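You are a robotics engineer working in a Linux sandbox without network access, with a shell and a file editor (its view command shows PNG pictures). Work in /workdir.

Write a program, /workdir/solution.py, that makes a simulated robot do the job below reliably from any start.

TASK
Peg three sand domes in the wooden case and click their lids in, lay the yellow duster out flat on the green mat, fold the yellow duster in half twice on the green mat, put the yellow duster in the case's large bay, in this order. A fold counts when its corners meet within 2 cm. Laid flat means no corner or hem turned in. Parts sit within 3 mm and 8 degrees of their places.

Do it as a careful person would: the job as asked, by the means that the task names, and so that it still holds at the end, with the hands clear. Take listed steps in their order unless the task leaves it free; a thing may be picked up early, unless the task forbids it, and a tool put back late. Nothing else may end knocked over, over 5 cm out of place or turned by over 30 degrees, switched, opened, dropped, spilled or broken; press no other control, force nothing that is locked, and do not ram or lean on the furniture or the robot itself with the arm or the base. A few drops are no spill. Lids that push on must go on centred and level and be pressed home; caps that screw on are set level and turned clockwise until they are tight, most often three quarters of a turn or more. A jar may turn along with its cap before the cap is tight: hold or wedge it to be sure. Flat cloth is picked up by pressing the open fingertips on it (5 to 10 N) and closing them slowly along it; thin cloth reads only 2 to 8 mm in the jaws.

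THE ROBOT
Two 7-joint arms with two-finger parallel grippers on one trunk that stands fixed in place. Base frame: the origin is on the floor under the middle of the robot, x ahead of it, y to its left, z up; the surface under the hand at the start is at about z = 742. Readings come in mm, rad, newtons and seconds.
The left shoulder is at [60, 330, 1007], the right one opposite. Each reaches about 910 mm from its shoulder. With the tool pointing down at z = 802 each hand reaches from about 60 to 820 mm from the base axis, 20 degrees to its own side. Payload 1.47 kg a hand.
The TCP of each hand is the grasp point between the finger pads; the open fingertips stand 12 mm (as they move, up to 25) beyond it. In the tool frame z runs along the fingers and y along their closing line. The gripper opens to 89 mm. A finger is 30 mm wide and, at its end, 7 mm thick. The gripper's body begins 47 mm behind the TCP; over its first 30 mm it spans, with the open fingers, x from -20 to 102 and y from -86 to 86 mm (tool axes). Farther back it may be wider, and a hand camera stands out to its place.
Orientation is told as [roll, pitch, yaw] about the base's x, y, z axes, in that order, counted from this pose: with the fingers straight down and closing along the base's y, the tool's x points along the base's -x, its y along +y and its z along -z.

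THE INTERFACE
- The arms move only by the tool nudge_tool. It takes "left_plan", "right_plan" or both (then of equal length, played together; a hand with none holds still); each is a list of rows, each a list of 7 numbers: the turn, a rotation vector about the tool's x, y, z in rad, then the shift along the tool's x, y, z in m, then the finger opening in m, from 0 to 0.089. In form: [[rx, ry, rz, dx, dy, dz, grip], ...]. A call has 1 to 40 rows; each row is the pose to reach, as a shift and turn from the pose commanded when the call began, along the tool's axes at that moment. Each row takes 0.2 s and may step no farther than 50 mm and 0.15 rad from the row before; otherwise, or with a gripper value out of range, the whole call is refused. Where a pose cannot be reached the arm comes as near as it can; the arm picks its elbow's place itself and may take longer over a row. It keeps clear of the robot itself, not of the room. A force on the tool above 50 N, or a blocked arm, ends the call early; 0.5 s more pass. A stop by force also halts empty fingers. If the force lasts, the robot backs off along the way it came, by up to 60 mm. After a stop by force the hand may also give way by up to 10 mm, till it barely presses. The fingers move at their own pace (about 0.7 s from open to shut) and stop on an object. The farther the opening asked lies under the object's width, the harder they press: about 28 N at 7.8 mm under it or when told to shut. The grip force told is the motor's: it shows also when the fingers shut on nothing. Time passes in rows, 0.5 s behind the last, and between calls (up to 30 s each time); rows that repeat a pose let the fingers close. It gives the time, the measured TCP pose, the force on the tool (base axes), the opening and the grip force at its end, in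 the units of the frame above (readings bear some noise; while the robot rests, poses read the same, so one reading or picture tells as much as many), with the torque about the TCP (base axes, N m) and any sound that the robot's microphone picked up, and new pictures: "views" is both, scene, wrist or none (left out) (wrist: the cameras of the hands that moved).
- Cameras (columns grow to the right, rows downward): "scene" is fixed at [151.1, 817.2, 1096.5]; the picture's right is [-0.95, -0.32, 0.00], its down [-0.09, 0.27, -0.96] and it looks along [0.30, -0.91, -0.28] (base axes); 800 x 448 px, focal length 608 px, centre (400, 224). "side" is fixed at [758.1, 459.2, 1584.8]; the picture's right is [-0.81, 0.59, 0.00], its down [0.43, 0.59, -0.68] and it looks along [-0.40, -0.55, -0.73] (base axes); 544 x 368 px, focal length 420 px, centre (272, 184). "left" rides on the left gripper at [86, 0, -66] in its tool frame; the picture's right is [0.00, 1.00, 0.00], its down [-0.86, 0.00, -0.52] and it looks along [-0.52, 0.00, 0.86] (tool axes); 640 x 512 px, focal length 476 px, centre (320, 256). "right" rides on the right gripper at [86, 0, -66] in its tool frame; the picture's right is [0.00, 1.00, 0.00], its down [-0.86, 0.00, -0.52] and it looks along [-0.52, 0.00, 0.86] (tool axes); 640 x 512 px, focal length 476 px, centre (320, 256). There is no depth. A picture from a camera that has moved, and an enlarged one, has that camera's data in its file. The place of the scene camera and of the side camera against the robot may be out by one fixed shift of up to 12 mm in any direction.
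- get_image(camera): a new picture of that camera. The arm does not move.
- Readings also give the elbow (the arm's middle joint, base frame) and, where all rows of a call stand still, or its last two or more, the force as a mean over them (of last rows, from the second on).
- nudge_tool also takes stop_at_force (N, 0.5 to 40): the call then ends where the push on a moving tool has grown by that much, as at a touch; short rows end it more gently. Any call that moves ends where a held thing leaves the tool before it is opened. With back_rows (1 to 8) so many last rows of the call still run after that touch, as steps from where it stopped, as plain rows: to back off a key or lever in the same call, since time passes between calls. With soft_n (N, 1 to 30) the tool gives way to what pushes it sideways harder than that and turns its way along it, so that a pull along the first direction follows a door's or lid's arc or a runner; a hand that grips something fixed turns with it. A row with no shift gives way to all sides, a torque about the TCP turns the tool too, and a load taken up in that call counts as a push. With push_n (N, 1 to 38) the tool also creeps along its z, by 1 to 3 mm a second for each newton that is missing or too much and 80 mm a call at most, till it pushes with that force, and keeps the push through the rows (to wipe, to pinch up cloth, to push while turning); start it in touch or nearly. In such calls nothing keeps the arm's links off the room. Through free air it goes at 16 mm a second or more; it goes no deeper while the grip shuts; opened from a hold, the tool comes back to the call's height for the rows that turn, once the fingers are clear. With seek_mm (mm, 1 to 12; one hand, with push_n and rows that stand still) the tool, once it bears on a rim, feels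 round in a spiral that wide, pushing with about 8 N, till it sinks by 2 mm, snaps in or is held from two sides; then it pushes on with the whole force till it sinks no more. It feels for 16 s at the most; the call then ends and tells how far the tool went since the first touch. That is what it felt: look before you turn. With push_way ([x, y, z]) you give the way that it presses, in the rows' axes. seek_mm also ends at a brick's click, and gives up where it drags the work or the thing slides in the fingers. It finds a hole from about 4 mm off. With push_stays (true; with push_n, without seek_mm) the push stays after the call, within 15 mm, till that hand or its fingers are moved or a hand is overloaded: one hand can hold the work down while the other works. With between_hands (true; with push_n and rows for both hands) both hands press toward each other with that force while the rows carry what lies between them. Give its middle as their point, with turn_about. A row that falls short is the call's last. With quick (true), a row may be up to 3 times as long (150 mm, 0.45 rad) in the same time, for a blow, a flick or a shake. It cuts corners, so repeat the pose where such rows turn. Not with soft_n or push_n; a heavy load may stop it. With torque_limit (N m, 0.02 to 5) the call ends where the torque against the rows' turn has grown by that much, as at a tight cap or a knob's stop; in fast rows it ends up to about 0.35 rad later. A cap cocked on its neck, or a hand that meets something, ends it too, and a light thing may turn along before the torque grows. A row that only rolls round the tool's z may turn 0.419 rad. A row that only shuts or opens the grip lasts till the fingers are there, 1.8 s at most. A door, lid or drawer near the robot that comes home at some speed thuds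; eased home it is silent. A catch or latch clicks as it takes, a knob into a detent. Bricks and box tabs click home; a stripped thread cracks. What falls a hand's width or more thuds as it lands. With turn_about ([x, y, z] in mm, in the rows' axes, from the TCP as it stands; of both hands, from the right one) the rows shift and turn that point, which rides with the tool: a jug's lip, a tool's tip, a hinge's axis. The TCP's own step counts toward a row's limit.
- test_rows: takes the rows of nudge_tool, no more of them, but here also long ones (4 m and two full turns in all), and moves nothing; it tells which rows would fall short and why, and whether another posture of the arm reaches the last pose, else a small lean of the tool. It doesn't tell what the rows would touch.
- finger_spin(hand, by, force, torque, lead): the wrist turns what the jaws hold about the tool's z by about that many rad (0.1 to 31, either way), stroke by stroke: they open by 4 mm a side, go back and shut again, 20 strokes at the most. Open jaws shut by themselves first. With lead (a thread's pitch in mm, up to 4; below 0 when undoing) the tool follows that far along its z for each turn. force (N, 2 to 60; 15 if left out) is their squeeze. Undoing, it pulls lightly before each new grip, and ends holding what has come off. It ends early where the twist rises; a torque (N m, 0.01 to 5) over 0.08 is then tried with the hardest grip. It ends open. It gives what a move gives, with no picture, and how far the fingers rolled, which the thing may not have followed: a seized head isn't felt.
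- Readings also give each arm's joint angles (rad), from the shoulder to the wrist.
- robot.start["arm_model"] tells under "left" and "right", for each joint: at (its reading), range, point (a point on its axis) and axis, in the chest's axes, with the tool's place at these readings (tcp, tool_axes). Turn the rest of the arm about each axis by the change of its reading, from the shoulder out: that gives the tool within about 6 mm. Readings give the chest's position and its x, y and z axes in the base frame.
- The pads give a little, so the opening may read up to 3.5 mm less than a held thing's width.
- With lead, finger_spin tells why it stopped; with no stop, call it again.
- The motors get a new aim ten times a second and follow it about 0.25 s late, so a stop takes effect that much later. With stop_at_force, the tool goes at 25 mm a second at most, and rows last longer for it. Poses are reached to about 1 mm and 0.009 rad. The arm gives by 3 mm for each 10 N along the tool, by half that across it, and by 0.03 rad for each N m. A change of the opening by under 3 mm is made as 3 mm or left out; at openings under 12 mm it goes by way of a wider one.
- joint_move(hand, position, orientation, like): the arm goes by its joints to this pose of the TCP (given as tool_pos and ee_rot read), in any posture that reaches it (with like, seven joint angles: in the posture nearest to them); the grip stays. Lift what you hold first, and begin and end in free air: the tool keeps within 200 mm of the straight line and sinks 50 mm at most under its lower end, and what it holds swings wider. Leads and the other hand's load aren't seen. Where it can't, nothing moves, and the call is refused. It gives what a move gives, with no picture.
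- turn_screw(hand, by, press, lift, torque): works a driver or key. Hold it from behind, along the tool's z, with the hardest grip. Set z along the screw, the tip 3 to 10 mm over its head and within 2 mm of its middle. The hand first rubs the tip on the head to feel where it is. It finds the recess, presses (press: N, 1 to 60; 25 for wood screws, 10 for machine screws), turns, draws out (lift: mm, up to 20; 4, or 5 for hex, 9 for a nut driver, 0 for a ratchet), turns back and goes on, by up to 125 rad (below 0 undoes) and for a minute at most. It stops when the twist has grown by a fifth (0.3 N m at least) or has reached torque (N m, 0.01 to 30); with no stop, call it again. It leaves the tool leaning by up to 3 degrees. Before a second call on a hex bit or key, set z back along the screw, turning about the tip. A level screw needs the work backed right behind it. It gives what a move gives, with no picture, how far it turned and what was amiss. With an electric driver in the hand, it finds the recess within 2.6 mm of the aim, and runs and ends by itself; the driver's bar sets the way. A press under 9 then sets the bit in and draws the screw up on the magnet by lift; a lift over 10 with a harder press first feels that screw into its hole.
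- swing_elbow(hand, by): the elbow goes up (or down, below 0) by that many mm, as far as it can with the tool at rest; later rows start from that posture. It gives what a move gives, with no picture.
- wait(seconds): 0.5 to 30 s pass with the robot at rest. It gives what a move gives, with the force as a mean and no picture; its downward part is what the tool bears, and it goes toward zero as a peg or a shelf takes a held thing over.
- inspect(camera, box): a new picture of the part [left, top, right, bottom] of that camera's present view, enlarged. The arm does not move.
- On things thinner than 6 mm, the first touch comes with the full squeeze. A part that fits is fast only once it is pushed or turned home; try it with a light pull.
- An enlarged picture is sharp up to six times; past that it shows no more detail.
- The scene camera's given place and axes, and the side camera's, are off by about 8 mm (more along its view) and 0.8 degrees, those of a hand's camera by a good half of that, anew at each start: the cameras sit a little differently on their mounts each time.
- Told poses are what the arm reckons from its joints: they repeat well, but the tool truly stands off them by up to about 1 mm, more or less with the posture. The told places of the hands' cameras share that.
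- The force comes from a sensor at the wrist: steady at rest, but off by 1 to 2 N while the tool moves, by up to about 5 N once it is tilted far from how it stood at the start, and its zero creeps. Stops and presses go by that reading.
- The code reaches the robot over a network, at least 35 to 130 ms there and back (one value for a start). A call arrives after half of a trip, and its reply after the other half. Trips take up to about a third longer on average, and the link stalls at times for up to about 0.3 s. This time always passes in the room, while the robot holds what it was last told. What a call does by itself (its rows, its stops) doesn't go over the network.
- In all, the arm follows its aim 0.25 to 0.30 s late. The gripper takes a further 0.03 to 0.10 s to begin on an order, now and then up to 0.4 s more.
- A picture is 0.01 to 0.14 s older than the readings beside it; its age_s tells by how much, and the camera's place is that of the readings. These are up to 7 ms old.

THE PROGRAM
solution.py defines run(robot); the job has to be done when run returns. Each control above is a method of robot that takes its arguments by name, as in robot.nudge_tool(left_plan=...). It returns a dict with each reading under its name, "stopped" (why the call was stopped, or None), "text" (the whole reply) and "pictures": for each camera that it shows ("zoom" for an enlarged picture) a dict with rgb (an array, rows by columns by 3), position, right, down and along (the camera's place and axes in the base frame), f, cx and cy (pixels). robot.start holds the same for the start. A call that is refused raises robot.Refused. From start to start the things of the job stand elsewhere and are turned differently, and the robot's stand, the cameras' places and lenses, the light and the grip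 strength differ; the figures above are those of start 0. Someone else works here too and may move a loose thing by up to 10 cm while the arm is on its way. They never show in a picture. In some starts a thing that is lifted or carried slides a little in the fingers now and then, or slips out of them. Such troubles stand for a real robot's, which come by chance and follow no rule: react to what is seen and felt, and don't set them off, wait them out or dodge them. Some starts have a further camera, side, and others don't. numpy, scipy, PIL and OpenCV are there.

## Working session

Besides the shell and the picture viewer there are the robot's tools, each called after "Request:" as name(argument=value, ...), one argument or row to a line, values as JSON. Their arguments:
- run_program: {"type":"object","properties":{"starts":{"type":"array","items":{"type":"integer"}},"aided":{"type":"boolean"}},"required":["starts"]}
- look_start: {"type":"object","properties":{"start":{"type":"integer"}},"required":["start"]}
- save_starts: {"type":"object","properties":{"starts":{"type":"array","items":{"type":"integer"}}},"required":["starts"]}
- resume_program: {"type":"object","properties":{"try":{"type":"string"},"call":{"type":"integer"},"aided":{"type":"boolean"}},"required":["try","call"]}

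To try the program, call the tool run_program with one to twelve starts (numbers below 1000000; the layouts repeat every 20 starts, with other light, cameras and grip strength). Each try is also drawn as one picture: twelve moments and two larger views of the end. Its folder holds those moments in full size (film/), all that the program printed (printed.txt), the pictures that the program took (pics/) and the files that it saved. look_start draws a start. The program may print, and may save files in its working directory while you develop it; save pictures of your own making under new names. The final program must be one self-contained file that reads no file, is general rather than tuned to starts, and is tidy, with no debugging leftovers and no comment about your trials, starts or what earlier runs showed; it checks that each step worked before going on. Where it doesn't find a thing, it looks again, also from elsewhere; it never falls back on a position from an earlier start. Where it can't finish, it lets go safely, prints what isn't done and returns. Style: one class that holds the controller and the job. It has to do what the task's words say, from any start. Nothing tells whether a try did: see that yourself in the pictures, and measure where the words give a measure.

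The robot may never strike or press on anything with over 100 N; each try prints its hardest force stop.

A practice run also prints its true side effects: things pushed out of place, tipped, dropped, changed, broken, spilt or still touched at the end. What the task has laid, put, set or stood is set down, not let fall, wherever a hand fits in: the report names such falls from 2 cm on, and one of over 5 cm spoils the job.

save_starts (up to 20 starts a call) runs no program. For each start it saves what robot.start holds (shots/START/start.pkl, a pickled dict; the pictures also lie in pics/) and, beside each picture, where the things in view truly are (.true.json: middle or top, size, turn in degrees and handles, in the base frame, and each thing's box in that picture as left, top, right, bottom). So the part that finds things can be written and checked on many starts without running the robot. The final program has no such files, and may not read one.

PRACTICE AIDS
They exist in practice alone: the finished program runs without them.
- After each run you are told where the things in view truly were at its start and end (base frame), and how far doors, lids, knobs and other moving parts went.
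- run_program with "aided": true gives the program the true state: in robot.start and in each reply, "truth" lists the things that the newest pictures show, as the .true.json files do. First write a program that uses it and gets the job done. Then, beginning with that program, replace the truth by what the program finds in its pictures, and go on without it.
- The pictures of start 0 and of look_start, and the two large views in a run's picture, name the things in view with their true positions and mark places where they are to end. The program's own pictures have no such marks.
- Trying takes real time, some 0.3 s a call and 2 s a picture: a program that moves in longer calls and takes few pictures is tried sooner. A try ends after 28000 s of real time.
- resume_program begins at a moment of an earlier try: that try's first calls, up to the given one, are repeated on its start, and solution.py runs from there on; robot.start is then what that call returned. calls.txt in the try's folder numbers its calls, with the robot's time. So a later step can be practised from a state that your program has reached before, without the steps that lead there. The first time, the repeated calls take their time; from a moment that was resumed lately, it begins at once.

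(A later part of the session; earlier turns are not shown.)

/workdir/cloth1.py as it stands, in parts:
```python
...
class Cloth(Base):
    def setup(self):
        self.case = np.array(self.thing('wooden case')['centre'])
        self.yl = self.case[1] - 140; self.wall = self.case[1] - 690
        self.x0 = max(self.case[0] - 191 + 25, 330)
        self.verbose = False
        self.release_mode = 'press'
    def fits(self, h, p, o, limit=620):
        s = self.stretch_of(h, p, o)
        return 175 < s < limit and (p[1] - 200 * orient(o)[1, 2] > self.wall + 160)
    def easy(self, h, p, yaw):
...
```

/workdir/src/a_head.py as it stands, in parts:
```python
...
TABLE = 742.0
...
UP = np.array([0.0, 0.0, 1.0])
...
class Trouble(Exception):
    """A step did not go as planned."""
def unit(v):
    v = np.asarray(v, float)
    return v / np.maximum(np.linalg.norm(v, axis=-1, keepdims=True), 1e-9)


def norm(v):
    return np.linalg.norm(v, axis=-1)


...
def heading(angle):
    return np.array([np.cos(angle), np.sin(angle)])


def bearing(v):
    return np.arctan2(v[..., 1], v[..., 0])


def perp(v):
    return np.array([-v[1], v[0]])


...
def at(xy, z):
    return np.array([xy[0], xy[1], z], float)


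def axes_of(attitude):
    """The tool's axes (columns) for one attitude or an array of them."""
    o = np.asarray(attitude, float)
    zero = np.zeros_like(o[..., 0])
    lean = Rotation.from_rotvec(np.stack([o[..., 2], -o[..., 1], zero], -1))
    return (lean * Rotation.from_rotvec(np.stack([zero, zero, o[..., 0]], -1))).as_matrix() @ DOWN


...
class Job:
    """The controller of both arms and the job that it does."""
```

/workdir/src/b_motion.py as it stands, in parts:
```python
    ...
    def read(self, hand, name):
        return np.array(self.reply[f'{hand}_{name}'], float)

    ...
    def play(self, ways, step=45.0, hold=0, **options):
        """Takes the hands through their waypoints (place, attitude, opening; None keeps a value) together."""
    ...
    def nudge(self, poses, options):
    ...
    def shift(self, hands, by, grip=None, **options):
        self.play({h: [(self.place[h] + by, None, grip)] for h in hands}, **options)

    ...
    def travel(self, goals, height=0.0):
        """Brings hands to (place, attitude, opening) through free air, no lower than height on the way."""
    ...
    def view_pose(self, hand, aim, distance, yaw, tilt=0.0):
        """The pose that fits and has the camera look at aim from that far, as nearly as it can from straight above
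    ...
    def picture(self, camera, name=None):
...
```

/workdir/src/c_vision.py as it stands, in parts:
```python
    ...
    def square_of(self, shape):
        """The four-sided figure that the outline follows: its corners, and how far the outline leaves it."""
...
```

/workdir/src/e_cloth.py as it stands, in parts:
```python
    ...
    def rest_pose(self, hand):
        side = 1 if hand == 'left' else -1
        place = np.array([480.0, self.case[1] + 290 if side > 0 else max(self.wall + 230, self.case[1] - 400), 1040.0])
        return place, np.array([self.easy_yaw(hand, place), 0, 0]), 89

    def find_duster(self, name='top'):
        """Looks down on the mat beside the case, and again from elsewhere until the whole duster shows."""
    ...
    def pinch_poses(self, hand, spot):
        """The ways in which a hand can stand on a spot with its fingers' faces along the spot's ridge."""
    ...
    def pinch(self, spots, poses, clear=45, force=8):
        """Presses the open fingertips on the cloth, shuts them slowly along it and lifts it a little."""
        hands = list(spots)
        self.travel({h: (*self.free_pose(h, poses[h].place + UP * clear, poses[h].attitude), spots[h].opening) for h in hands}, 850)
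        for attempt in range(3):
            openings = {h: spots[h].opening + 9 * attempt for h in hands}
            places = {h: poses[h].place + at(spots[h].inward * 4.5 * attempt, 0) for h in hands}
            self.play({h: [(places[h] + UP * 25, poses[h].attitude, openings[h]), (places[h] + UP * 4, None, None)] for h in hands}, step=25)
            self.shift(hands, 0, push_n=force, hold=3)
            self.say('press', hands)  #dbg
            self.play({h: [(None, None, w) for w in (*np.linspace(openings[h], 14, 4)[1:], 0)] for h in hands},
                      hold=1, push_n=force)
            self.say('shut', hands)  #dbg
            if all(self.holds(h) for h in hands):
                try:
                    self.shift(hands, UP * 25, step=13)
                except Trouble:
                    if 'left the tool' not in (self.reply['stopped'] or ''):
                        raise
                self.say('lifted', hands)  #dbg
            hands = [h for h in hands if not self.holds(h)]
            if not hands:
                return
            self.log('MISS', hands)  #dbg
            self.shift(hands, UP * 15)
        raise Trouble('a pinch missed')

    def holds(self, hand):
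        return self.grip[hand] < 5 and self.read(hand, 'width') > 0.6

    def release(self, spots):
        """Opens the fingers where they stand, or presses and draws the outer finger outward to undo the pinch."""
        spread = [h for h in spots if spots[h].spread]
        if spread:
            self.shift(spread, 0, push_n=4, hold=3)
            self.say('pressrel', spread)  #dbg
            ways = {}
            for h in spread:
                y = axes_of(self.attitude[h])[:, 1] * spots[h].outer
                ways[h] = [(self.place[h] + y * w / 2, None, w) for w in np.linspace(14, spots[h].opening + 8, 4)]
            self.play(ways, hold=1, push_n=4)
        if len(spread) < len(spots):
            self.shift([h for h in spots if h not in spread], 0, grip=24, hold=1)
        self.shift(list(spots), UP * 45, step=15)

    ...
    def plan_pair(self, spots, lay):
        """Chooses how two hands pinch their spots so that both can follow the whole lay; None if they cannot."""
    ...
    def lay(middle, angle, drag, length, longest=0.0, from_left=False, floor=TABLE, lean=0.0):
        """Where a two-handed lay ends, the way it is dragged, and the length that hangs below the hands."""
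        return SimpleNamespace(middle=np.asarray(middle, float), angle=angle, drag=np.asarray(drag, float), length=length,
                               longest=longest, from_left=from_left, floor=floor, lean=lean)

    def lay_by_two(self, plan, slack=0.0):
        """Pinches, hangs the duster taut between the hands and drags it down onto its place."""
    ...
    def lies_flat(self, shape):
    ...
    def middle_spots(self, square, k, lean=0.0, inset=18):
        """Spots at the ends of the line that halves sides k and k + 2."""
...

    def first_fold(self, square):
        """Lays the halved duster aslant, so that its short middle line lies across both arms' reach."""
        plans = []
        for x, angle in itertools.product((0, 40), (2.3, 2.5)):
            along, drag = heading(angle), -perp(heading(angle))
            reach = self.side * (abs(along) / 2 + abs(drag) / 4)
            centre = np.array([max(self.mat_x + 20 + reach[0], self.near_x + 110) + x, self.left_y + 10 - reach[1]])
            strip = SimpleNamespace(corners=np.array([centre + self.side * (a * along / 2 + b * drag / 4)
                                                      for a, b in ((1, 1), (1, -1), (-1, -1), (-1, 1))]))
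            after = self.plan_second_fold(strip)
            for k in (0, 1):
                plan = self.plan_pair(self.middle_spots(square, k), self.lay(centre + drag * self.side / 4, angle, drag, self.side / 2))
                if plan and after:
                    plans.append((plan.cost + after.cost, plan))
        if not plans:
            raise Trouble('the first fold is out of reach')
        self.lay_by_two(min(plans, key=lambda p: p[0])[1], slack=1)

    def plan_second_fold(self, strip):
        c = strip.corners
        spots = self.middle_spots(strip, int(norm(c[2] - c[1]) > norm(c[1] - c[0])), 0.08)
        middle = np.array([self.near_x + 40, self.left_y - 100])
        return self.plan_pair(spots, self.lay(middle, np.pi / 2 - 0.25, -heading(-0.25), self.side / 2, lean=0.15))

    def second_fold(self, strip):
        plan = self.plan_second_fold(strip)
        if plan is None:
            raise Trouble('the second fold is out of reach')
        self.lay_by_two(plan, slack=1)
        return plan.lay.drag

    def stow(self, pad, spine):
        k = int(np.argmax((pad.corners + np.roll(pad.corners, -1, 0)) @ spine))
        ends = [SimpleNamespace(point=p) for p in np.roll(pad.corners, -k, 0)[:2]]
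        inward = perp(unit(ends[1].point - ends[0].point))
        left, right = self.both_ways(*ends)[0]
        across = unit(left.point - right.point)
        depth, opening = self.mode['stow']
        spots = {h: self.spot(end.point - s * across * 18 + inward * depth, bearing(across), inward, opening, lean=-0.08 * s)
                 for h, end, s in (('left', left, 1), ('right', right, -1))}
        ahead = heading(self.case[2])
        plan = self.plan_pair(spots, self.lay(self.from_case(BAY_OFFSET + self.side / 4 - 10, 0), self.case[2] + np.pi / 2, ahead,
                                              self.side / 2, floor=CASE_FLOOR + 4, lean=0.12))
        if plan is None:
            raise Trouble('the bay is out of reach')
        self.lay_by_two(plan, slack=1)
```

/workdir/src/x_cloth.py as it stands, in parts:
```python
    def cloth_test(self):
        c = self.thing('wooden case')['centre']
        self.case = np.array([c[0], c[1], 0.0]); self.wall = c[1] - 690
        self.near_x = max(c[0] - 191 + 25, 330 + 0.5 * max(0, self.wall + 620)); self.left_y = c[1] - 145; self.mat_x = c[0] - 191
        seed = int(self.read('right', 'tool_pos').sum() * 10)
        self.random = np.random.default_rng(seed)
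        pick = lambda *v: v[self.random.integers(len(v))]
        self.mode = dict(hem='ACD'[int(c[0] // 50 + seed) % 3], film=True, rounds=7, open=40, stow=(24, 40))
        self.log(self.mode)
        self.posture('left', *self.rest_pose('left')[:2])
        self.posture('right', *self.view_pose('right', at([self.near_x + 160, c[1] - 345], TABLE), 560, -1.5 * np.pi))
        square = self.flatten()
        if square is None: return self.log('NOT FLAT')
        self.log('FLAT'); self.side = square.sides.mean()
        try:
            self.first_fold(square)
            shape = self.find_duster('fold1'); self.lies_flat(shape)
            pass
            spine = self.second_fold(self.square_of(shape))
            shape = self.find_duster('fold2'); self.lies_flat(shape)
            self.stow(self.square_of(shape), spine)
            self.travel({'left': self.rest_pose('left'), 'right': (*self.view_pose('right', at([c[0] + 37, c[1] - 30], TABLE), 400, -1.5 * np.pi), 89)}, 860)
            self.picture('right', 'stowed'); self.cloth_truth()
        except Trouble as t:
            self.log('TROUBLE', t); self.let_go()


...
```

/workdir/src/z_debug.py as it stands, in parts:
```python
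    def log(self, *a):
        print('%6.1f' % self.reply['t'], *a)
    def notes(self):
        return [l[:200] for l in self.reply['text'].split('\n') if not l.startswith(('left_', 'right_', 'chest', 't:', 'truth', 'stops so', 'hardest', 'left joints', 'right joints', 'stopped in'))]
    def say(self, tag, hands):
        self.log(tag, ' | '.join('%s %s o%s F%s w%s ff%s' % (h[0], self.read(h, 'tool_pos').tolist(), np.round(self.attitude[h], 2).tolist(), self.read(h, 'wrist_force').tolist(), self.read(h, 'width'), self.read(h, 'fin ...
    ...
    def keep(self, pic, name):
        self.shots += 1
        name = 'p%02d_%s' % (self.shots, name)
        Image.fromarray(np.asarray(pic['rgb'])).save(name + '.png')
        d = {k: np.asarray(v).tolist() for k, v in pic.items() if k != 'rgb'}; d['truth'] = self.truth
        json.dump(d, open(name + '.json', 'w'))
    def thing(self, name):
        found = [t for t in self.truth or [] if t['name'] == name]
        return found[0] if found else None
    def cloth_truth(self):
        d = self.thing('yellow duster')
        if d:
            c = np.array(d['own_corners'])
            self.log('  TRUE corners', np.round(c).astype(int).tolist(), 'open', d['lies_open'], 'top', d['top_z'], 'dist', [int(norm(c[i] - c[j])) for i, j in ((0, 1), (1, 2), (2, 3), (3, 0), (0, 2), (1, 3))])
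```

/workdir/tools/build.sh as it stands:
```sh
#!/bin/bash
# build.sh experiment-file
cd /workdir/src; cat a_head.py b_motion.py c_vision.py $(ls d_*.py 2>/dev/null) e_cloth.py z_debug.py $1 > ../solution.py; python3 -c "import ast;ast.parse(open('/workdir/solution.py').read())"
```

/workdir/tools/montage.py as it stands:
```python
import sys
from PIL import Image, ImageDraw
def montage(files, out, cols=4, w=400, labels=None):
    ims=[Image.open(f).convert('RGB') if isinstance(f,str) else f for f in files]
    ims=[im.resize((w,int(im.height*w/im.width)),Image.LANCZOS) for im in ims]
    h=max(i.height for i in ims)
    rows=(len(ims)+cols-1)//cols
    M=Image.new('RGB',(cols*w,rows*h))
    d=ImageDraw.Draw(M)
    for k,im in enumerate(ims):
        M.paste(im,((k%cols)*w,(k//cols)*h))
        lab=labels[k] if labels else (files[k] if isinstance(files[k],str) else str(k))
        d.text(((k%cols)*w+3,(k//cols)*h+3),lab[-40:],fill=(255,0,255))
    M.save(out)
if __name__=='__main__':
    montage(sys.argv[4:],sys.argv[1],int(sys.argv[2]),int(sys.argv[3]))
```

View /workdir/tmp/a.png

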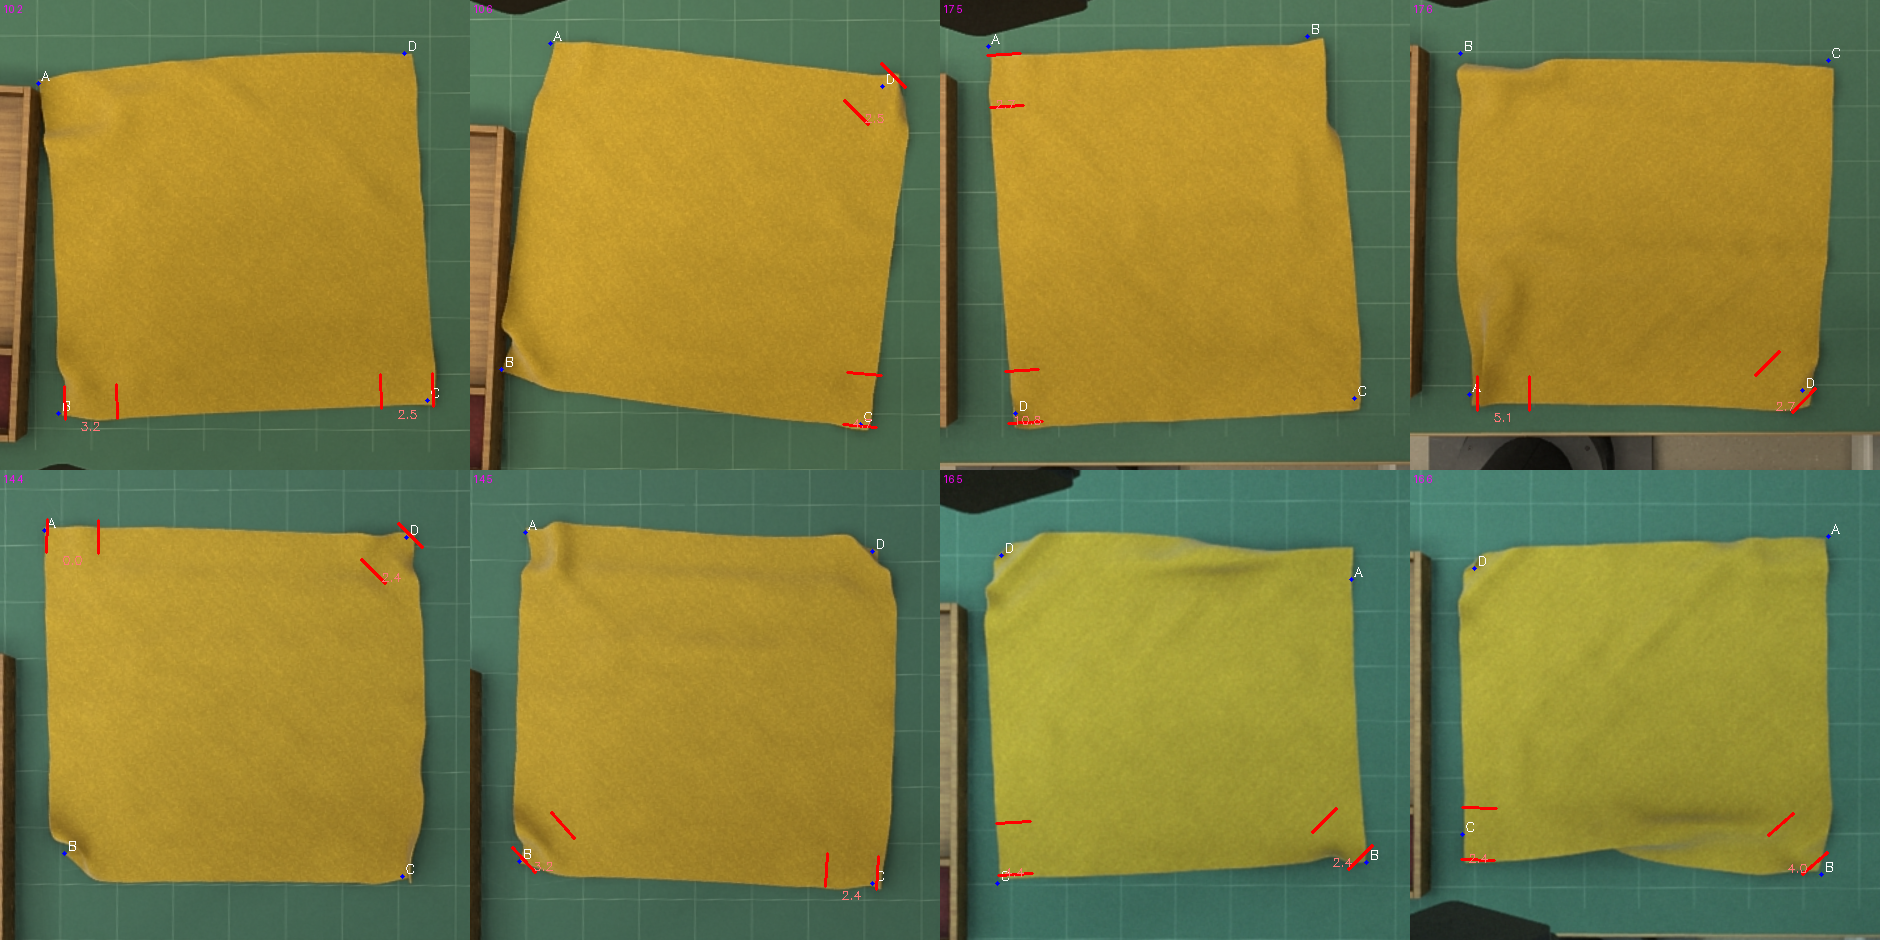

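```bash
cd /workdir && python3 - <<'E'
s=open('src/e_cloth.py').read()
a=s.index("            self.play({h: [(None, None, w) for w in (*np.linspace"); b=s.index("        raise Trouble('a pinch missed')")
s=s[:a]+'''            self.play({h: [(None, None, w) for w in np.linspace(openings[h], 12, 4)[1:]] for h in hands}, hold=1, push_n=force)
            self.play({h: [(self.place[h] + UP * 0.4 * force, None, None), (None, None, None), (None, None, 0)] for h in hands})
            self.say('shut', hands)  #dbg
            self.lift(hands, 25)
            self.say('lifted', hands)  #dbg
            hands = [h for h in hands if self.read(h, 'width') < 1.2]
            if not hands:
                return
            self.log('MISS', hands)  #dbg
'''+s[b:]
s=s.replace('''    def holds(self, hand):''','''    def lift(self, hands, by):
        """Raises the hands, also where something slips from them on the way."""
        try:
            self.shift(hands, UP * by, step=13)
        except Trouble as trouble:
            if 'left the tool' not in str(trouble):
                raise

    def holds(self, hand):''')
s=s.replace("self.shift(list(spots), UP * 45, step=15)","self.lift(list(spots), 45)")
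a=s.index("    def first_fold"); b=s.index("    def stow")
s=s[:a]+'''    def first_fold(self, square):
        """Lays the halved duster aslant, so that its short middle line lies across both arms' reach."""
        plans = []
        for x, angle, k in itertools.product((0, 40), (2.3, 2.5), self.mode['k']):
            along, drag = heading(angle), -perp(heading(angle))
            width, length = square.sides[k::2].mean() / 2, square.sides[1 - k::2].mean()
            reach = (length * abs(along) + width * abs(drag)) / 2
            centre = np.array([max(self.mat_x + 20 + reach[0], self.near_x + 110) + x, self.left_y + 10 - reach[1]])
            strip = SimpleNamespace(corners=np.array([centre + (a * along * length + b * drag * width) / 2
                                                      for a, b in ((1, 1), (1, -1), (-1, -1), (-1, 1))]))
            after = self.plan_second_fold(strip)
            plan = self.plan_pair(self.middle_spots(square, k), self.lay(centre + drag * width / 2, angle, drag, width))
            if plan and after:
                plans.append((plan.cost + after.cost, plan))
        if not plans:
            raise Trouble('the first fold is out of reach')
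        self.lay_by_two(min(plans, key=lambda p: p[0])[1], slack=1)

    def plan_second_fold(self, strip):
        c = strip.corners
        spots = self.middle_spots(strip, int(norm(c[2] - c[1]) > norm(c[1] - c[0])), 0.08)
        middle = np.array([self.near_x + 40, self.left_y - 100])
        return self.plan_pair(spots, self.lay(middle, np.pi / 2 - 0.25, -heading(-0.25), self.side / 2, lean=0.15))

    def second_fold(self, strip):
        plan = self.plan_second_fold(strip)
        if plan is None:
            raise Trouble('the second fold is out of reach')
        self.lay_by_two(plan, slack=1)
        return plan.lay.drag

'''+s[b:]
open('src/e_cloth.py','w').write(s)
s=open('src/z_debug.py').read()
s=s.replace("d['truth'] = self.truth","d['truth'] = self.truth; d['t'] = self.reply['t']\n        if name.endswith('_right'): self.log('PIC', name)")
s=s.replace("[l[:200] for l in self.reply['text'].split('\\n') if not l.startswith((","[l[:100] for l in self.reply['text'].split('\\n') if not l.startswith(('hardest', ")
s+='''
    def setup(self):
        c = self.thing('wooden case')['centre']
        self.case = np.array([c[0], c[1], 0.0]); self.wall = c[1] - 690
        self.near_x = max(c[0] - 191 + 25, 330 + 0.5 * max(0, self.wall + 620)); self.left_y = c[1] - 145; self.mat_x = c[0] - 191
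        self.seed = int(self.read('right', 'tool_pos').sum() * 10)
        self.random = np.random.default_rng(self.seed)
        return c
'''
open('src/z_debug.py','w').write(s)
open('src/x_fold.py','w').write('''
    def cloth_test(self):
        c = self.setup()
        self.mode = dict(hem='A', film=True, rounds=7, open=40, stow=(24, 40), k=(0, 1))
        shape = self.find_duster(); self.lies_flat(shape)
        self.first_fold(self.square_of(shape))
        shape = self.find_duster('fold1'); self.lies_flat(shape)
        spine = self.second_fold(self.square_of(shape))
        shape = self.find_duster('fold2'); self.lies_flat(shape)
        self.stow(self.square_of(shape), spine)
        self.travel({'left': self.rest_pose('left'), 'right': (*self.view_pose('right', at([c[0] + 37, c[1] - 30], TABLE), 400, -1.5 * np.pi), 89)}, 860)
        self.picture('right', 'stowed'); self.cloth_truth()


def run(robot):
    import traceback, io, contextlib
    job = Job(robot)
    with open('log.txt', 'w') as f, contextlib.redirect_stdout(f):
        try:
            job.cloth_test()
        except Exception:
            print(traceback.format_exc())
    print('real %.0f' % (time.time() - job.t0))
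''')
E
tools/build.sh x_fold.py; grep get_image runs/009_start17/calls.txt | tr '\n' ';'; grep get_image runs/009_start10/calls.txt | tr '\n' ';'
```

```text
4 11.1 s get_image;15 38.8 s get_image;24 61.0 s get_image;29 71.5 s get_image;38 93.2 s get_image;44 104.6 s get_image;53 121.7 s get_image;59 133.8 s get_image;73 165.4 s get_image;79 176.6 s get_image;88 193.0 s get_image;94 204.3 s get_image;103 225.0 s get_image;4 11.4 s get_image;15 35.3 s get_image;24 57.8 s get_image;30 70.3 s get_image;39 93.0 s get_image;45 105.5 s get_image;54 128.6 s get_image;61 141.4 s get_image;70 163.0 s get_image;77 176.6 s get_image;86 199.3 s get_image;93 212.4 s get_image;102 235.5 s get_image;
```

Request:
resume_program(
  try="009_start17",
  call=73,
  aided=true,
)

```text
start 17: the program ran to its end; ended at 180 s after 11 calls; force stops 0; side effects: duster on the floor; picture: runs/010_start17/film.png
truly, at the start (base frame, mm): collared sand dome middle [401.0, 206.0, 768.0], turned -103.0 degrees; collared sand dome middle [411.0, 279.0, 768.0], turned -171.0 degrees; collared sand dome middle [523.0, 274.0, 768.0], turned -90.0 degrees; cast lid middle [342.0, 291.0, 748.0], turned 9.0 degrees; cast lid middle [463.0, 187.0, 749.0], turned 22.0 degrees; cast lid middle [578.0, 212.0, 748.0], turned 147.0 degrees; yellow duster middle [635.0, -268.0, 762.0], its own corners [[630.0, -280.0, 743.0], [534.0, -302.0, 754.0], [596.0, -286.0, 786.0], [774.0, -266.0, 743.0]], 26% lying open; green mat top [691.0, 10.0, 742.0], turned -90.0 degrees; case's large bay top [527.0, 50.0, 748.0], turned -90.0 degrees; wooden case middle [490.0, 50.0, 754.0], turned -90.0 degrees; dome board middle [455.0, 250.0, 746.0], turned -90.0 degrees
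truly, at the end (base frame, mm): collared sand dome middle [401.0, 206.0, 768.0], turned -103.0 degrees; collared sand dome middle [411.0, 279.0, 768.0], turned -171.0 degrees; collared sand dome middle [523.0, 274.0, 768.0], turned -90.0 degrees; cast lid middle [342.0, 291.0, 748.0], turned 9.0 degrees; cast lid middle [463.0, 187.0, 749.0], turned 22.0 degrees; cast lid middle [578.0, 212.0, 748.0], turned 147.0 degrees; yellow duster middle [319.0, -310.0, 7.0], its own corners [[248.0, -144.0, 1.0], [490.0, -176.0, 1.0], [432.0, -443.0, 1.0], [165.0, -376.0, 2.0]], 73% lying open; green mat top [691.0, 10.0, 742.0], turned -90.0 degrees; case's large bay top [527.0, 50.0, 748.0], turned -90.0 degrees; dome board middle [455.0, 250.0, 746.0], turned -90.0 degrees; wooden case middle [490.0, 50.0, 754.0], turned -90.0 degrees
real 26
```

```bash
cd /workdir; d=$(ls -d runs/* | tail -1); sed -E 's/ o\[[^]]*\]//g' $d/log.txt | cut -c1-200; python3 tools/montage.py tmp/a.png 4 480 $d/p*.png
```

```text
 171.9 PIC p01_top_right
 171.9   TRUE corners [[248, -144, 1], [490, -176, 1], [432, -443, 1], [165, -376, 2]] open 0.73 top 31.0 dist [244, 273, 275, 246, 351, 381]
 171.9 look again None
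 174.6 PIC p02_top_right
 174.6   TRUE corners [[248, -144, 1], [490, -176, 1], [432, -443, 1], [165, -376, 2]] open 0.73 top 31.0 dist [244, 273, 275, 246, 351, 381]
 174.6 look again None
 176.4 PIC p03_top_right
 176.4   TRUE corners [[248, -144, 1], [490, -176, 1], [432, -443, 1], [165, -376, 2]] open 0.73 top 31.0 dist [244, 273, 275, 246, 351, 381]
 176.4 look again None
 178.3 PIC p04_top_right
 178.3   TRUE corners [[248, -144, 1], [490, -176, 1], [432, -443, 1], [165, -376, 2]] open 0.73 top 31.0 dist [244, 273, 275, 246, 351, 381]
 178.3 look again None
 180.2 PIC p05_top_right
 180.2   TRUE corners [[248, -144, 1], [490, -176, 1], [432, -443, 1], [165, -376, 2]] open 0.73 top 31.0 dist [244, 273, 275, 246, 351, 381]
 180.2 look again None
Traceback (most recent call last):
  File "solution.py", line 865, in run
    job.cloth_test()
    ~~~~~~~~~~~~~~^^
  File "solution.py", line 850, in cloth_test
    shape = self.find_duster(); self.lies_flat(shape)
  File "solution.py", line 449, in find_duster
    raise Trouble('the duster is not to be seen whole')
<run_path>.Trouble: the duster is not to be seen whole
```

View /workdir/tmp/a.png

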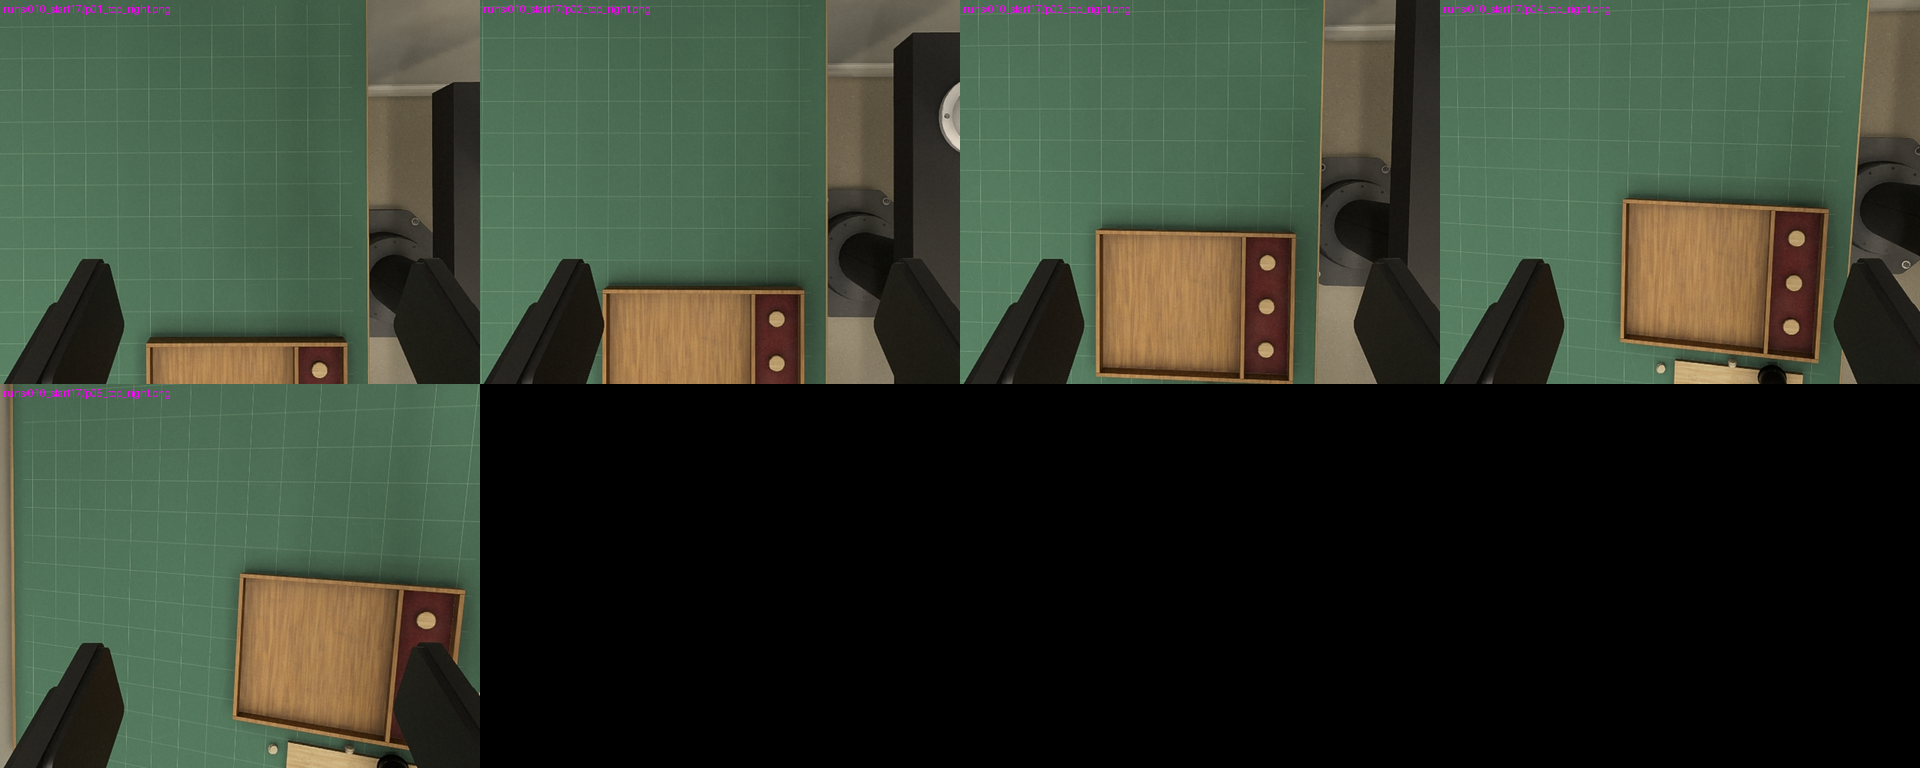

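Request:
resume_program(
  try="009_start10",
  call=30,
  aided=true,
)

```text
start 10: the program ran to its end; ended at 158 s after 44 calls; force stops 0; side effects: none; picture: runs/011_start10/film.png
truly, at the start (base frame, mm): collared sand dome middle [356.0, 420.0, 765.0], turned -86.0 degrees; collared sand dome middle [420.0, 390.0, 768.0], turned -152.0 degrees; collared sand dome middle [495.0, 363.0, 768.0], turned -95.0 degrees; cast lid middle [519.0, 317.0, 756.0], turned 47.0 degrees; cast lid middle [393.0, 318.0, 756.0], turned 170.0 degrees; cast lid middle [458.0, 290.0, 756.0], turned 87.0 degrees; yellow duster middle [649.0, -226.0, 763.0], its own corners [[624.0, -245.0, 743.0], [529.0, -251.0, 743.0], [751.0, -256.0, 787.0], [768.0, -246.0, 743.0]], 26% lying open; green mat top [691.0, 110.0, 742.0], turned -90.0 degrees; case's large bay top [527.0, 150.0, 748.0], turned -90.0 degrees; dome board middle [425.0, 344.0, 746.0], turned -95.0 degrees; wooden case middle [490.0, 150.0, 754.0], turned -90.0 degrees
truly, at the end (base frame, mm): collared sand dome middle [356.0, 420.0, 765.0], turned -86.0 degrees; collared sand dome middle [420.0, 390.0, 768.0], turned -152.0 degrees; collared sand dome middle [495.0, 363.0, 768.0], turned -95.0 degrees; cast lid middle [519.0, 317.0, 756.0], turned 47.0 degrees; cast lid middle [393.0, 318.0, 756.0], turned 170.0 degrees; cast lid middle [458.0, 290.0, 756.0], turned 87.0 degrees; yellow duster middle [537.0, 176.0, 754.0], its own corners [[422.0, 167.0, 765.0], [482.0, 86.0, 749.0], [501.0, 65.0, 749.0], [422.0, 172.0, 758.0]], 30% lying open; green mat top [691.0, 110.0, 742.0], turned -90.0 degrees; case's large bay top [530.0, 160.0, 748.0], turned -92.0 degrees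; wooden case middle [493.0, 161.0, 754.0], turned -92.0 degrees; dome board middle [425.0, 344.0, 746.0], turned -95.0 degrees
real 339
```

```bash
cd /workdir; d=$(ls -d runs/* | tail -1); sed -E 's/ o\[[^]]*\]//g' $d/log.txt | cut -c1-200; python3 tools/montage.py tmp/a.png 4 480 $d/p*.png
```

```text
  72.0 PIC p01_top_right
  72.0   TRUE corners [[649, 39, 753], [354, 21, 743], [365, -309, 748], [675, -288, 743]] open 0.97 top 754.0 dist [295, 330, 310, 328, 449, 445]
  72.0 square sides [330. 319. 335. 311.] wavy 9.4 skew 7.1 blunt [4.1 1.3 7.8 7.8]
  72.0 plan cost 0.36 gap 69
  79.5 press l [505.5, 9.1, 767.8] F[-1.9, 1.7, 10.0] w40.3 ff1.0 | r [521.3, -285.9, 767.5] F[-1.6, 0.2, 9.3] w40.7 ff1.0
  87.7 shut l [504.7, 10.0, 768.8] F[-0.1, 0.2, 3.1] w3.2 ff3.3 | r [520.2, -285.9, 768.6] F[0.4, -0.7, 2.6] w2.9 ff7.5
  88.8 lifted l [504.4, 10.2, 792.0] F[0.3, 0.0, 0.0] w2.9 ff3.5 | r [520.2, -286.1, 793.0] F[0.0, -0.2, -0.3] w2.9 ff7.1
  91.3 up l [359.0, -136.2, 946.8] F[-0.1, 0.2, -0.2] w2.9 ff3.5 | r [596.3, -312.0, 945.2] F[0.2, -0.2, -0.1] w2.9 ff6.9
  92.5   TRUE corners [[348, -116, 783], [342, -127, 784], [599, -333, 780], [606, -320, 782]] open 0.11 top 937.0 dist [12, 329, 14, 328, 331, 327]
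  95.3 laid l [471.0, 15.0, 771.1] F[-0.1, -0.2, 1.1] w3.2 ff3.7 | r [707.9, -161.4, 770.4] F[0.3, -0.6, 0.8] w2.9 ff7.5
 102.6 PIC p03_fold1_right
 102.6   TRUE corners [[370, -83, 743], [372, -86, 747], [632, -290, 749], [632, -282, 744]] open 0.51 top 755.0 dist [5, 330, 9, 329, 333, 325]
 102.6 square sides [340. 161. 337. 161.] wavy 5.3 skew 0.7 blunt [7.4 2.9 2.5 0.6]
 102.6 plan cost 0.62 gap 42
 108.3 press l [586.7, -80.4, 768.8] F[-0.7, 1.8, 7.8] w40.7 ff1.0 | r [508.3, -180.8, 769.1] F[-1.6, -1.0, 9.9] w40.3 ff1.3
 116.4 shut l [585.9, -80.5, 769.6] F[-0.4, 0.3, 4.3] w4.0 ff27.6 | r [507.1, -180.8, 770.4] F[1.0, 0.4, 2.5] w2.9 ff4.7
 117.5 lifted l [586.3, -79.2, 791.6] F[-0.2, 0.0, 0.0] w3.6 ff27.9 | r [507.1, -181.7, 793.2] F[0.3, -0.1, -0.1] w2.9 ff4.4
 119.9 up l [615.5, -67.1, 950.6] F[-0.4, 0.4, 0.2] w3.6 ff27.5 | r [584.2, -193.5, 951.5] F[0.2, -0.7, 0.3] w2.9 ff3.8
 121.2   TRUE corners [[575, -137, 743], [579, -195, 775], [602, -206, 780], [590, -140, 743]] open 0.08 top 944.0 dist [66, 25, 76, 15, 82, 64]
 124.0 laid l [431.2, -22.7, 776.5] F[-1.2, -0.8, 7.5] w4.3 ff28.3 | r [399.0, -149.3, 771.9] F[0.1, -0.6, 0.4] w3.2 ff5.2
 128.5 short left 7.8 0.015 []
 131.3 PIC p05_fold2_right
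 131.3   TRUE corners [[573, -120, 743], [539, -183, 743], [543, -192, 748], [604, -112, 743]] open 0.29 top 776.0 dist [71, 11, 100, 32, 78, 96]
 131.3 square sides [164. 200. 208. 155.] wavy 24.6 skew 55.1 blunt [ 3.2  0.6 40.8  4.1]
 131.3 plan cost 0.66 gap 37
 137.4 press l [434.7, -29.4, 768.8] F[0.6, 0.6, 6.2] w40.7 ff0.5 | r [410.8, -148.1, 768.3] F[0.5, -0.9, 6.6] w40.3 ff1.1
 141.7 shut l [434.5, -32.6, 774.0] F[0.8, -2.2, 7.6] w7.6 ff17.5 | r [408.8, -147.8, 770.4] F[1.5, 1.7, 2.4] w3.6 ff28.0
 143.4 lifted l [433.4, -29.1, 794.1] F[-0.2, -1.7, 0.1] w4.3 ff27.5 | r [408.8, -149.0, 794.3] F[0.9, 1.2, 0.0] w3.6 ff28.1
 147.1 up l [408.5, 222.1, 961.3] F[0.2, -1.0, 0.2] w4.0 ff28.2 | r [411.5, 98.7, 960.3] F[0.5, 0.4, 0.0] w3.6 ff27.2
 149.2   TRUE corners [[402, 148, 749], [426, 82, 812], [429, 73, 814], [409, 149, 750]] open 0.08 top 954.0 dist [94, 9, 101, 7, 102, 92]
 152.0 laid l [601.3, 221.8, 783.1] F[0.1, -0.8, 3.3] w4.3 ff27.9 | r [599.3, 100.0, 782.4] F[0.2, 0.8, 1.2] w3.6 ff28.2
 157.6 PIC p07_stowed_right
 157.6   TRUE corners [[422, 167, 765], [482, 86, 749], [501, 65, 749], [422, 172, 758]] open 0.3 top 781.0 dist [102, 28, 133, 8, 130, 105]
```

View /workdir/tmp/a.png

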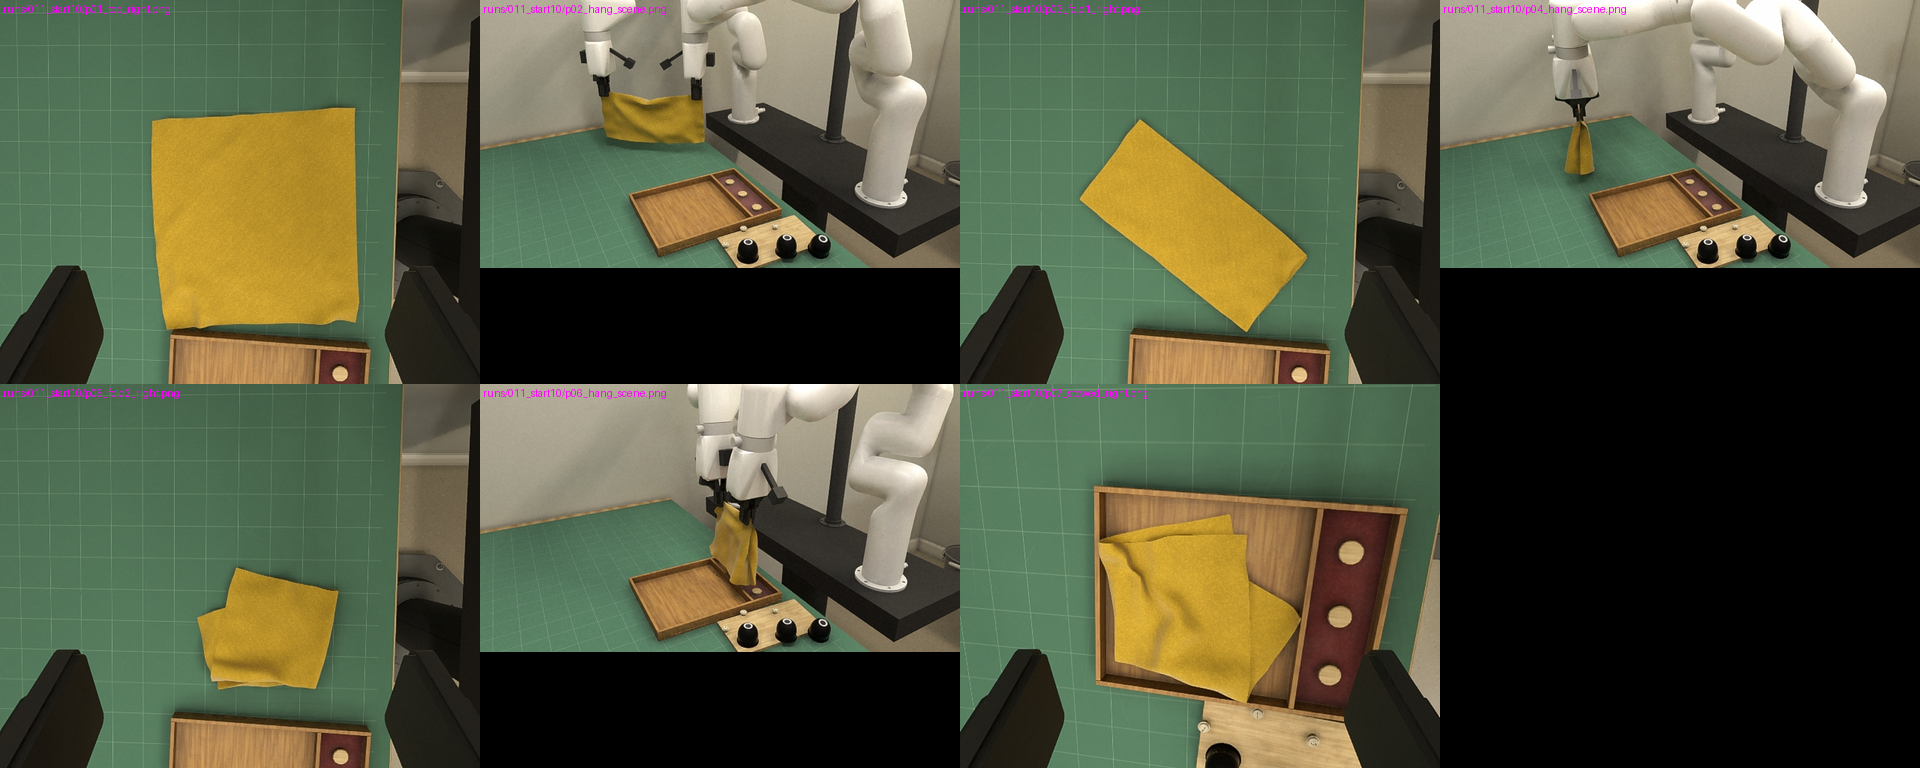

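```bash
cd /workdir && grep get_image runs/011_start10/calls.txt | tr '\n' ';'; cat > src/x_pinch.py <<'E'

    def try_pinch(self, h, xy, inward, opening, force, gstep, close, across=False, lean=0.0):
        spot = self.spot(np.array(xy), bearing(perp(inward)) if across else bearing(inward), inward, opening, lean=lean)
        poses = self.pinch_poses(h, spot)
        pose = min(poses, key=lambda p: axes_of(p.attitude)[:2, 0] @ inward + 0.1 * p.cost)
        self.travel({h: (pose.place + UP * 35, pose.attitude, opening)}, 800)
        self.play({h: [(pose.place + UP * (2 - max(opening - 40, 0) * 0.2), None, None)]}, step=25)
        self.shift([h], 0, push_n=force, hold=3)
        t0 = self.reply['t']
        ws = list(np.arange(opening - gstep, 11 if close != 'B' else 20, -gstep))
        y = axes_of(self.attitude[h])[:, 1]; y = y * np.sign(y[:2] @ inward) * across
        rows = [(self.place[h] + y * (opening - w) / 2, self.attitude[h], float(w)) for w in ws + ([0, 0] if close == 'B' else ws[-1:])]
        self.nudge({h: rows}, dict(push_n=force))
        if close == 'A':
            self.play({h: [(self.place[h] + UP * (0.35 * force + 3.5), None, None), (None, None, None), (None, None, 0)]})
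        s = 'w %.1f ff %.0f Fz %.1f (%.1fs)' % (self.read(h, 'width'), self.read(h, 'finger_force'), self.read(h, 'wrist_force')[2], self.reply['t'] - t0)
        if self.read(h, 'finger_force') < 15:
            t0 = self.reply['t']
            self.play({h: [(self.place[h] + UP * (2 if close == 'A' else 0.35 * force + 2), None, 7), (None, None, None), (None, None, 0)]})
            s += ' again w %.1f ff %.0f (%.1fs)' % (self.read(h, 'width'), self.read(h, 'finger_force'), self.reply['t'] - t0)
        z = self.place[h][2]
        self.lift([h], 30)
        self.log('g%d F%d step%d %s across%d: %s -> w %.1f ff %.0f' % (opening, force, gstep, close, across, s, self.read(h, 'width'), self.read(h, 'finger_force')))
        self.picture(h, 'g%dF%d' % (opening, force))
        self.play({h: [(at(self.place[h], 771), None, None)]}, step=15)
        self.shift([h], 0, push_n=4, hold=2)
        self.nudge({h: [(self.place[h] - y * w / 2, self.attitude[h], float(w)) for w in list(np.linspace(14, min(opening + 14, 89), 5))]}, dict(push_n=4))
        self.lift([h], 35)

    def cloth_test(self):
        self.setup(); self.mode = {}
        sq = self.square_of(self.find_duster())
        t = np.array(self.thing('yellow duster')['own_corners'])[:, :2]
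        k = np.argmin(norm((sq.corners + np.roll(sq.corners, -1, 0)) / 2 - t.mean(0)))
        a, b = np.roll(sq.corners, -k, 0)[:2]
        along = unit(b - a); inward = perp(along); m = (a + b) / 2
        for s, depth, g, f, step, close, across in ((-115, 12, 40, 16, 4, 'A', 0), (115, 12, 40, 8, 14, 'B', 0), (0, 14, 70, 8, 8, 'A', 0),
                                                    (-60, 20, 60, 8, 8, 'A', 1), (60, 34, 56, 10, 12, 'B', 1), (0, 5, 60, 25, 8, 'B', 0)):
            self.try_pinch('right', m + s * along + depth * inward, inward, g, f, step, close, across)
        self.find_duster()

E
sed -n '/^def run/,$p' src/x_fold.py | sed '1i\\' >> src/x_pinch.py; tools/build.sh x_pinch.py
```

```text
4 11.4 s get_image;15 35.3 s get_image;24 57.8 s get_image;30 70.3 s get_image;32 72.1 s get_image;41 92.6 s get_image;46 102.7 s get_image;55 121.3 s get_image;60 131.4 s get_image;69 149.3 s get_image;74 157.7 s get_image;
```

Request:
resume_program(
  try="011_start10",
  call=46,
  aided=true,
)

```text
start 10: the program ran to its end; ended at 243 s after 70 calls; force stops 0; side effects: none; picture: runs/012_start10/film.png
truly, at the start (base frame, mm): collared sand dome middle [356.0, 420.0, 765.0], turned -86.0 degrees; collared sand dome middle [420.0, 390.0, 768.0], turned -152.0 degrees; collared sand dome middle [495.0, 363.0, 768.0], turned -95.0 degrees; cast lid middle [519.0, 317.0, 756.0], turned 47.0 degrees; cast lid middle [393.0, 318.0, 756.0], turned 170.0 degrees; cast lid middle [458.0, 290.0, 756.0], turned 87.0 degrees; yellow duster middle [649.0, -226.0, 763.0], its own corners [[624.0, -245.0, 743.0], [529.0, -251.0, 743.0], [751.0, -256.0, 787.0], [768.0, -246.0, 743.0]], 26% lying open; green mat top [691.0,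 110.0, 742.0], turned -90.0 degrees; case's large bay top [527.0, 150.0, 748.0], turned -90.0 degrees; dome board middle [425.0, 344.0, 746.0], turned -95.0 degrees; wooden case middle [490.0, 150.0, 754.0], turned -90.0 degrees
truly, at the end (base frame, mm): collared sand dome middle [356.0, 420.0, 765.0], turned -86.0 degrees; collared sand dome middle [420.0, 390.0, 768.0], turned -152.0 degrees; collared sand dome middle [495.0, 363.0, 768.0], turned -95.0 degrees; cast lid middle [519.0, 317.0, 756.0], turned 47.0 degrees; cast lid middle [393.0, 318.0, 756.0], turned 170.0 degrees; cast lid middle [458.0, 290.0, 756.0], turned 87.0 degrees; yellow duster middle [546.0, -131.0, 747.0], its own corners [[385.0, -106.0, 743.0], [404.0, -111.0, 747.0], [574.0, -278.0, 744.0], [613.0, -280.0, 746.0]], 47% lying open; green mat top [691.0, 110.0, 742.0], turned -90.0 degrees; case's large bay top [530.0, 160.0, 748.0], turned -92.0 degrees; dome board middle [425.0, 344.0, 746.0], turned -95.0 degrees; wooden case middle [493.0, 161.0, 754.0], turned -92.0 degrees
real 520
```

```bash
cd /workdir; d=$(ls -d runs/* | tail -1); grep -v PIC $d/log.txt | sed -E 's/ o\[[^]]*\]//g' | cut -c1-200; python3 tools/montage.py tmp/a.png 4 480 $d/p*.png
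```

```text
 104.4   TRUE corners [[370, -83, 743], [372, -86, 747], [632, -290, 749], [632, -282, 744]] open 0.51 top 755.0 dist [5, 330, 9, 329, 333, 325]
 118.5 short right 9.2 0.012 []
 121.4 g40 F16 step4 A across0: w 2.9 ff 4 Fz 0.2 (8.8s) again w 2.5 ff 28 (1.6s) -> w 2.5 ff 28
 142.0 g40 F8 step14 B across0: w 2.9 ff 10 Fz 8.1 (6.4s) again w 2.5 ff 20 (1.6s) -> w 2.5 ff 20
 158.9 g70 F8 step8 A across0: w 4.0 ff 28 Fz -0.3 (5.5s) -> w 4.0 ff 27
 176.1 g60 F8 step8 A across1: w 8.3 ff 20 Fz 1.3 (3.9s) -> w 7.9 ff 20
 189.7 short right 7.1 0.009 []
 189.7 g56 F10 step12 B across1: w 9.4 ff 26 Fz 10.4 (1.6s) -> w 3.6 ff 28
 232.2 short right 9.0 0.008 []
 234.3 g60 F25 step8 B across0: w 73.1 ff 7 Fz 24.8 (25.9s) again w 72.0 ff 8 (6.1s) -> w 15.1 ff 3
 242.7   TRUE corners [[385, -106, 743], [404, -111, 747], [574, -278, 744], [613, -280, 746]] open 0.47 top 774.0 dist [20, 238, 39, 286, 255, 268]
```

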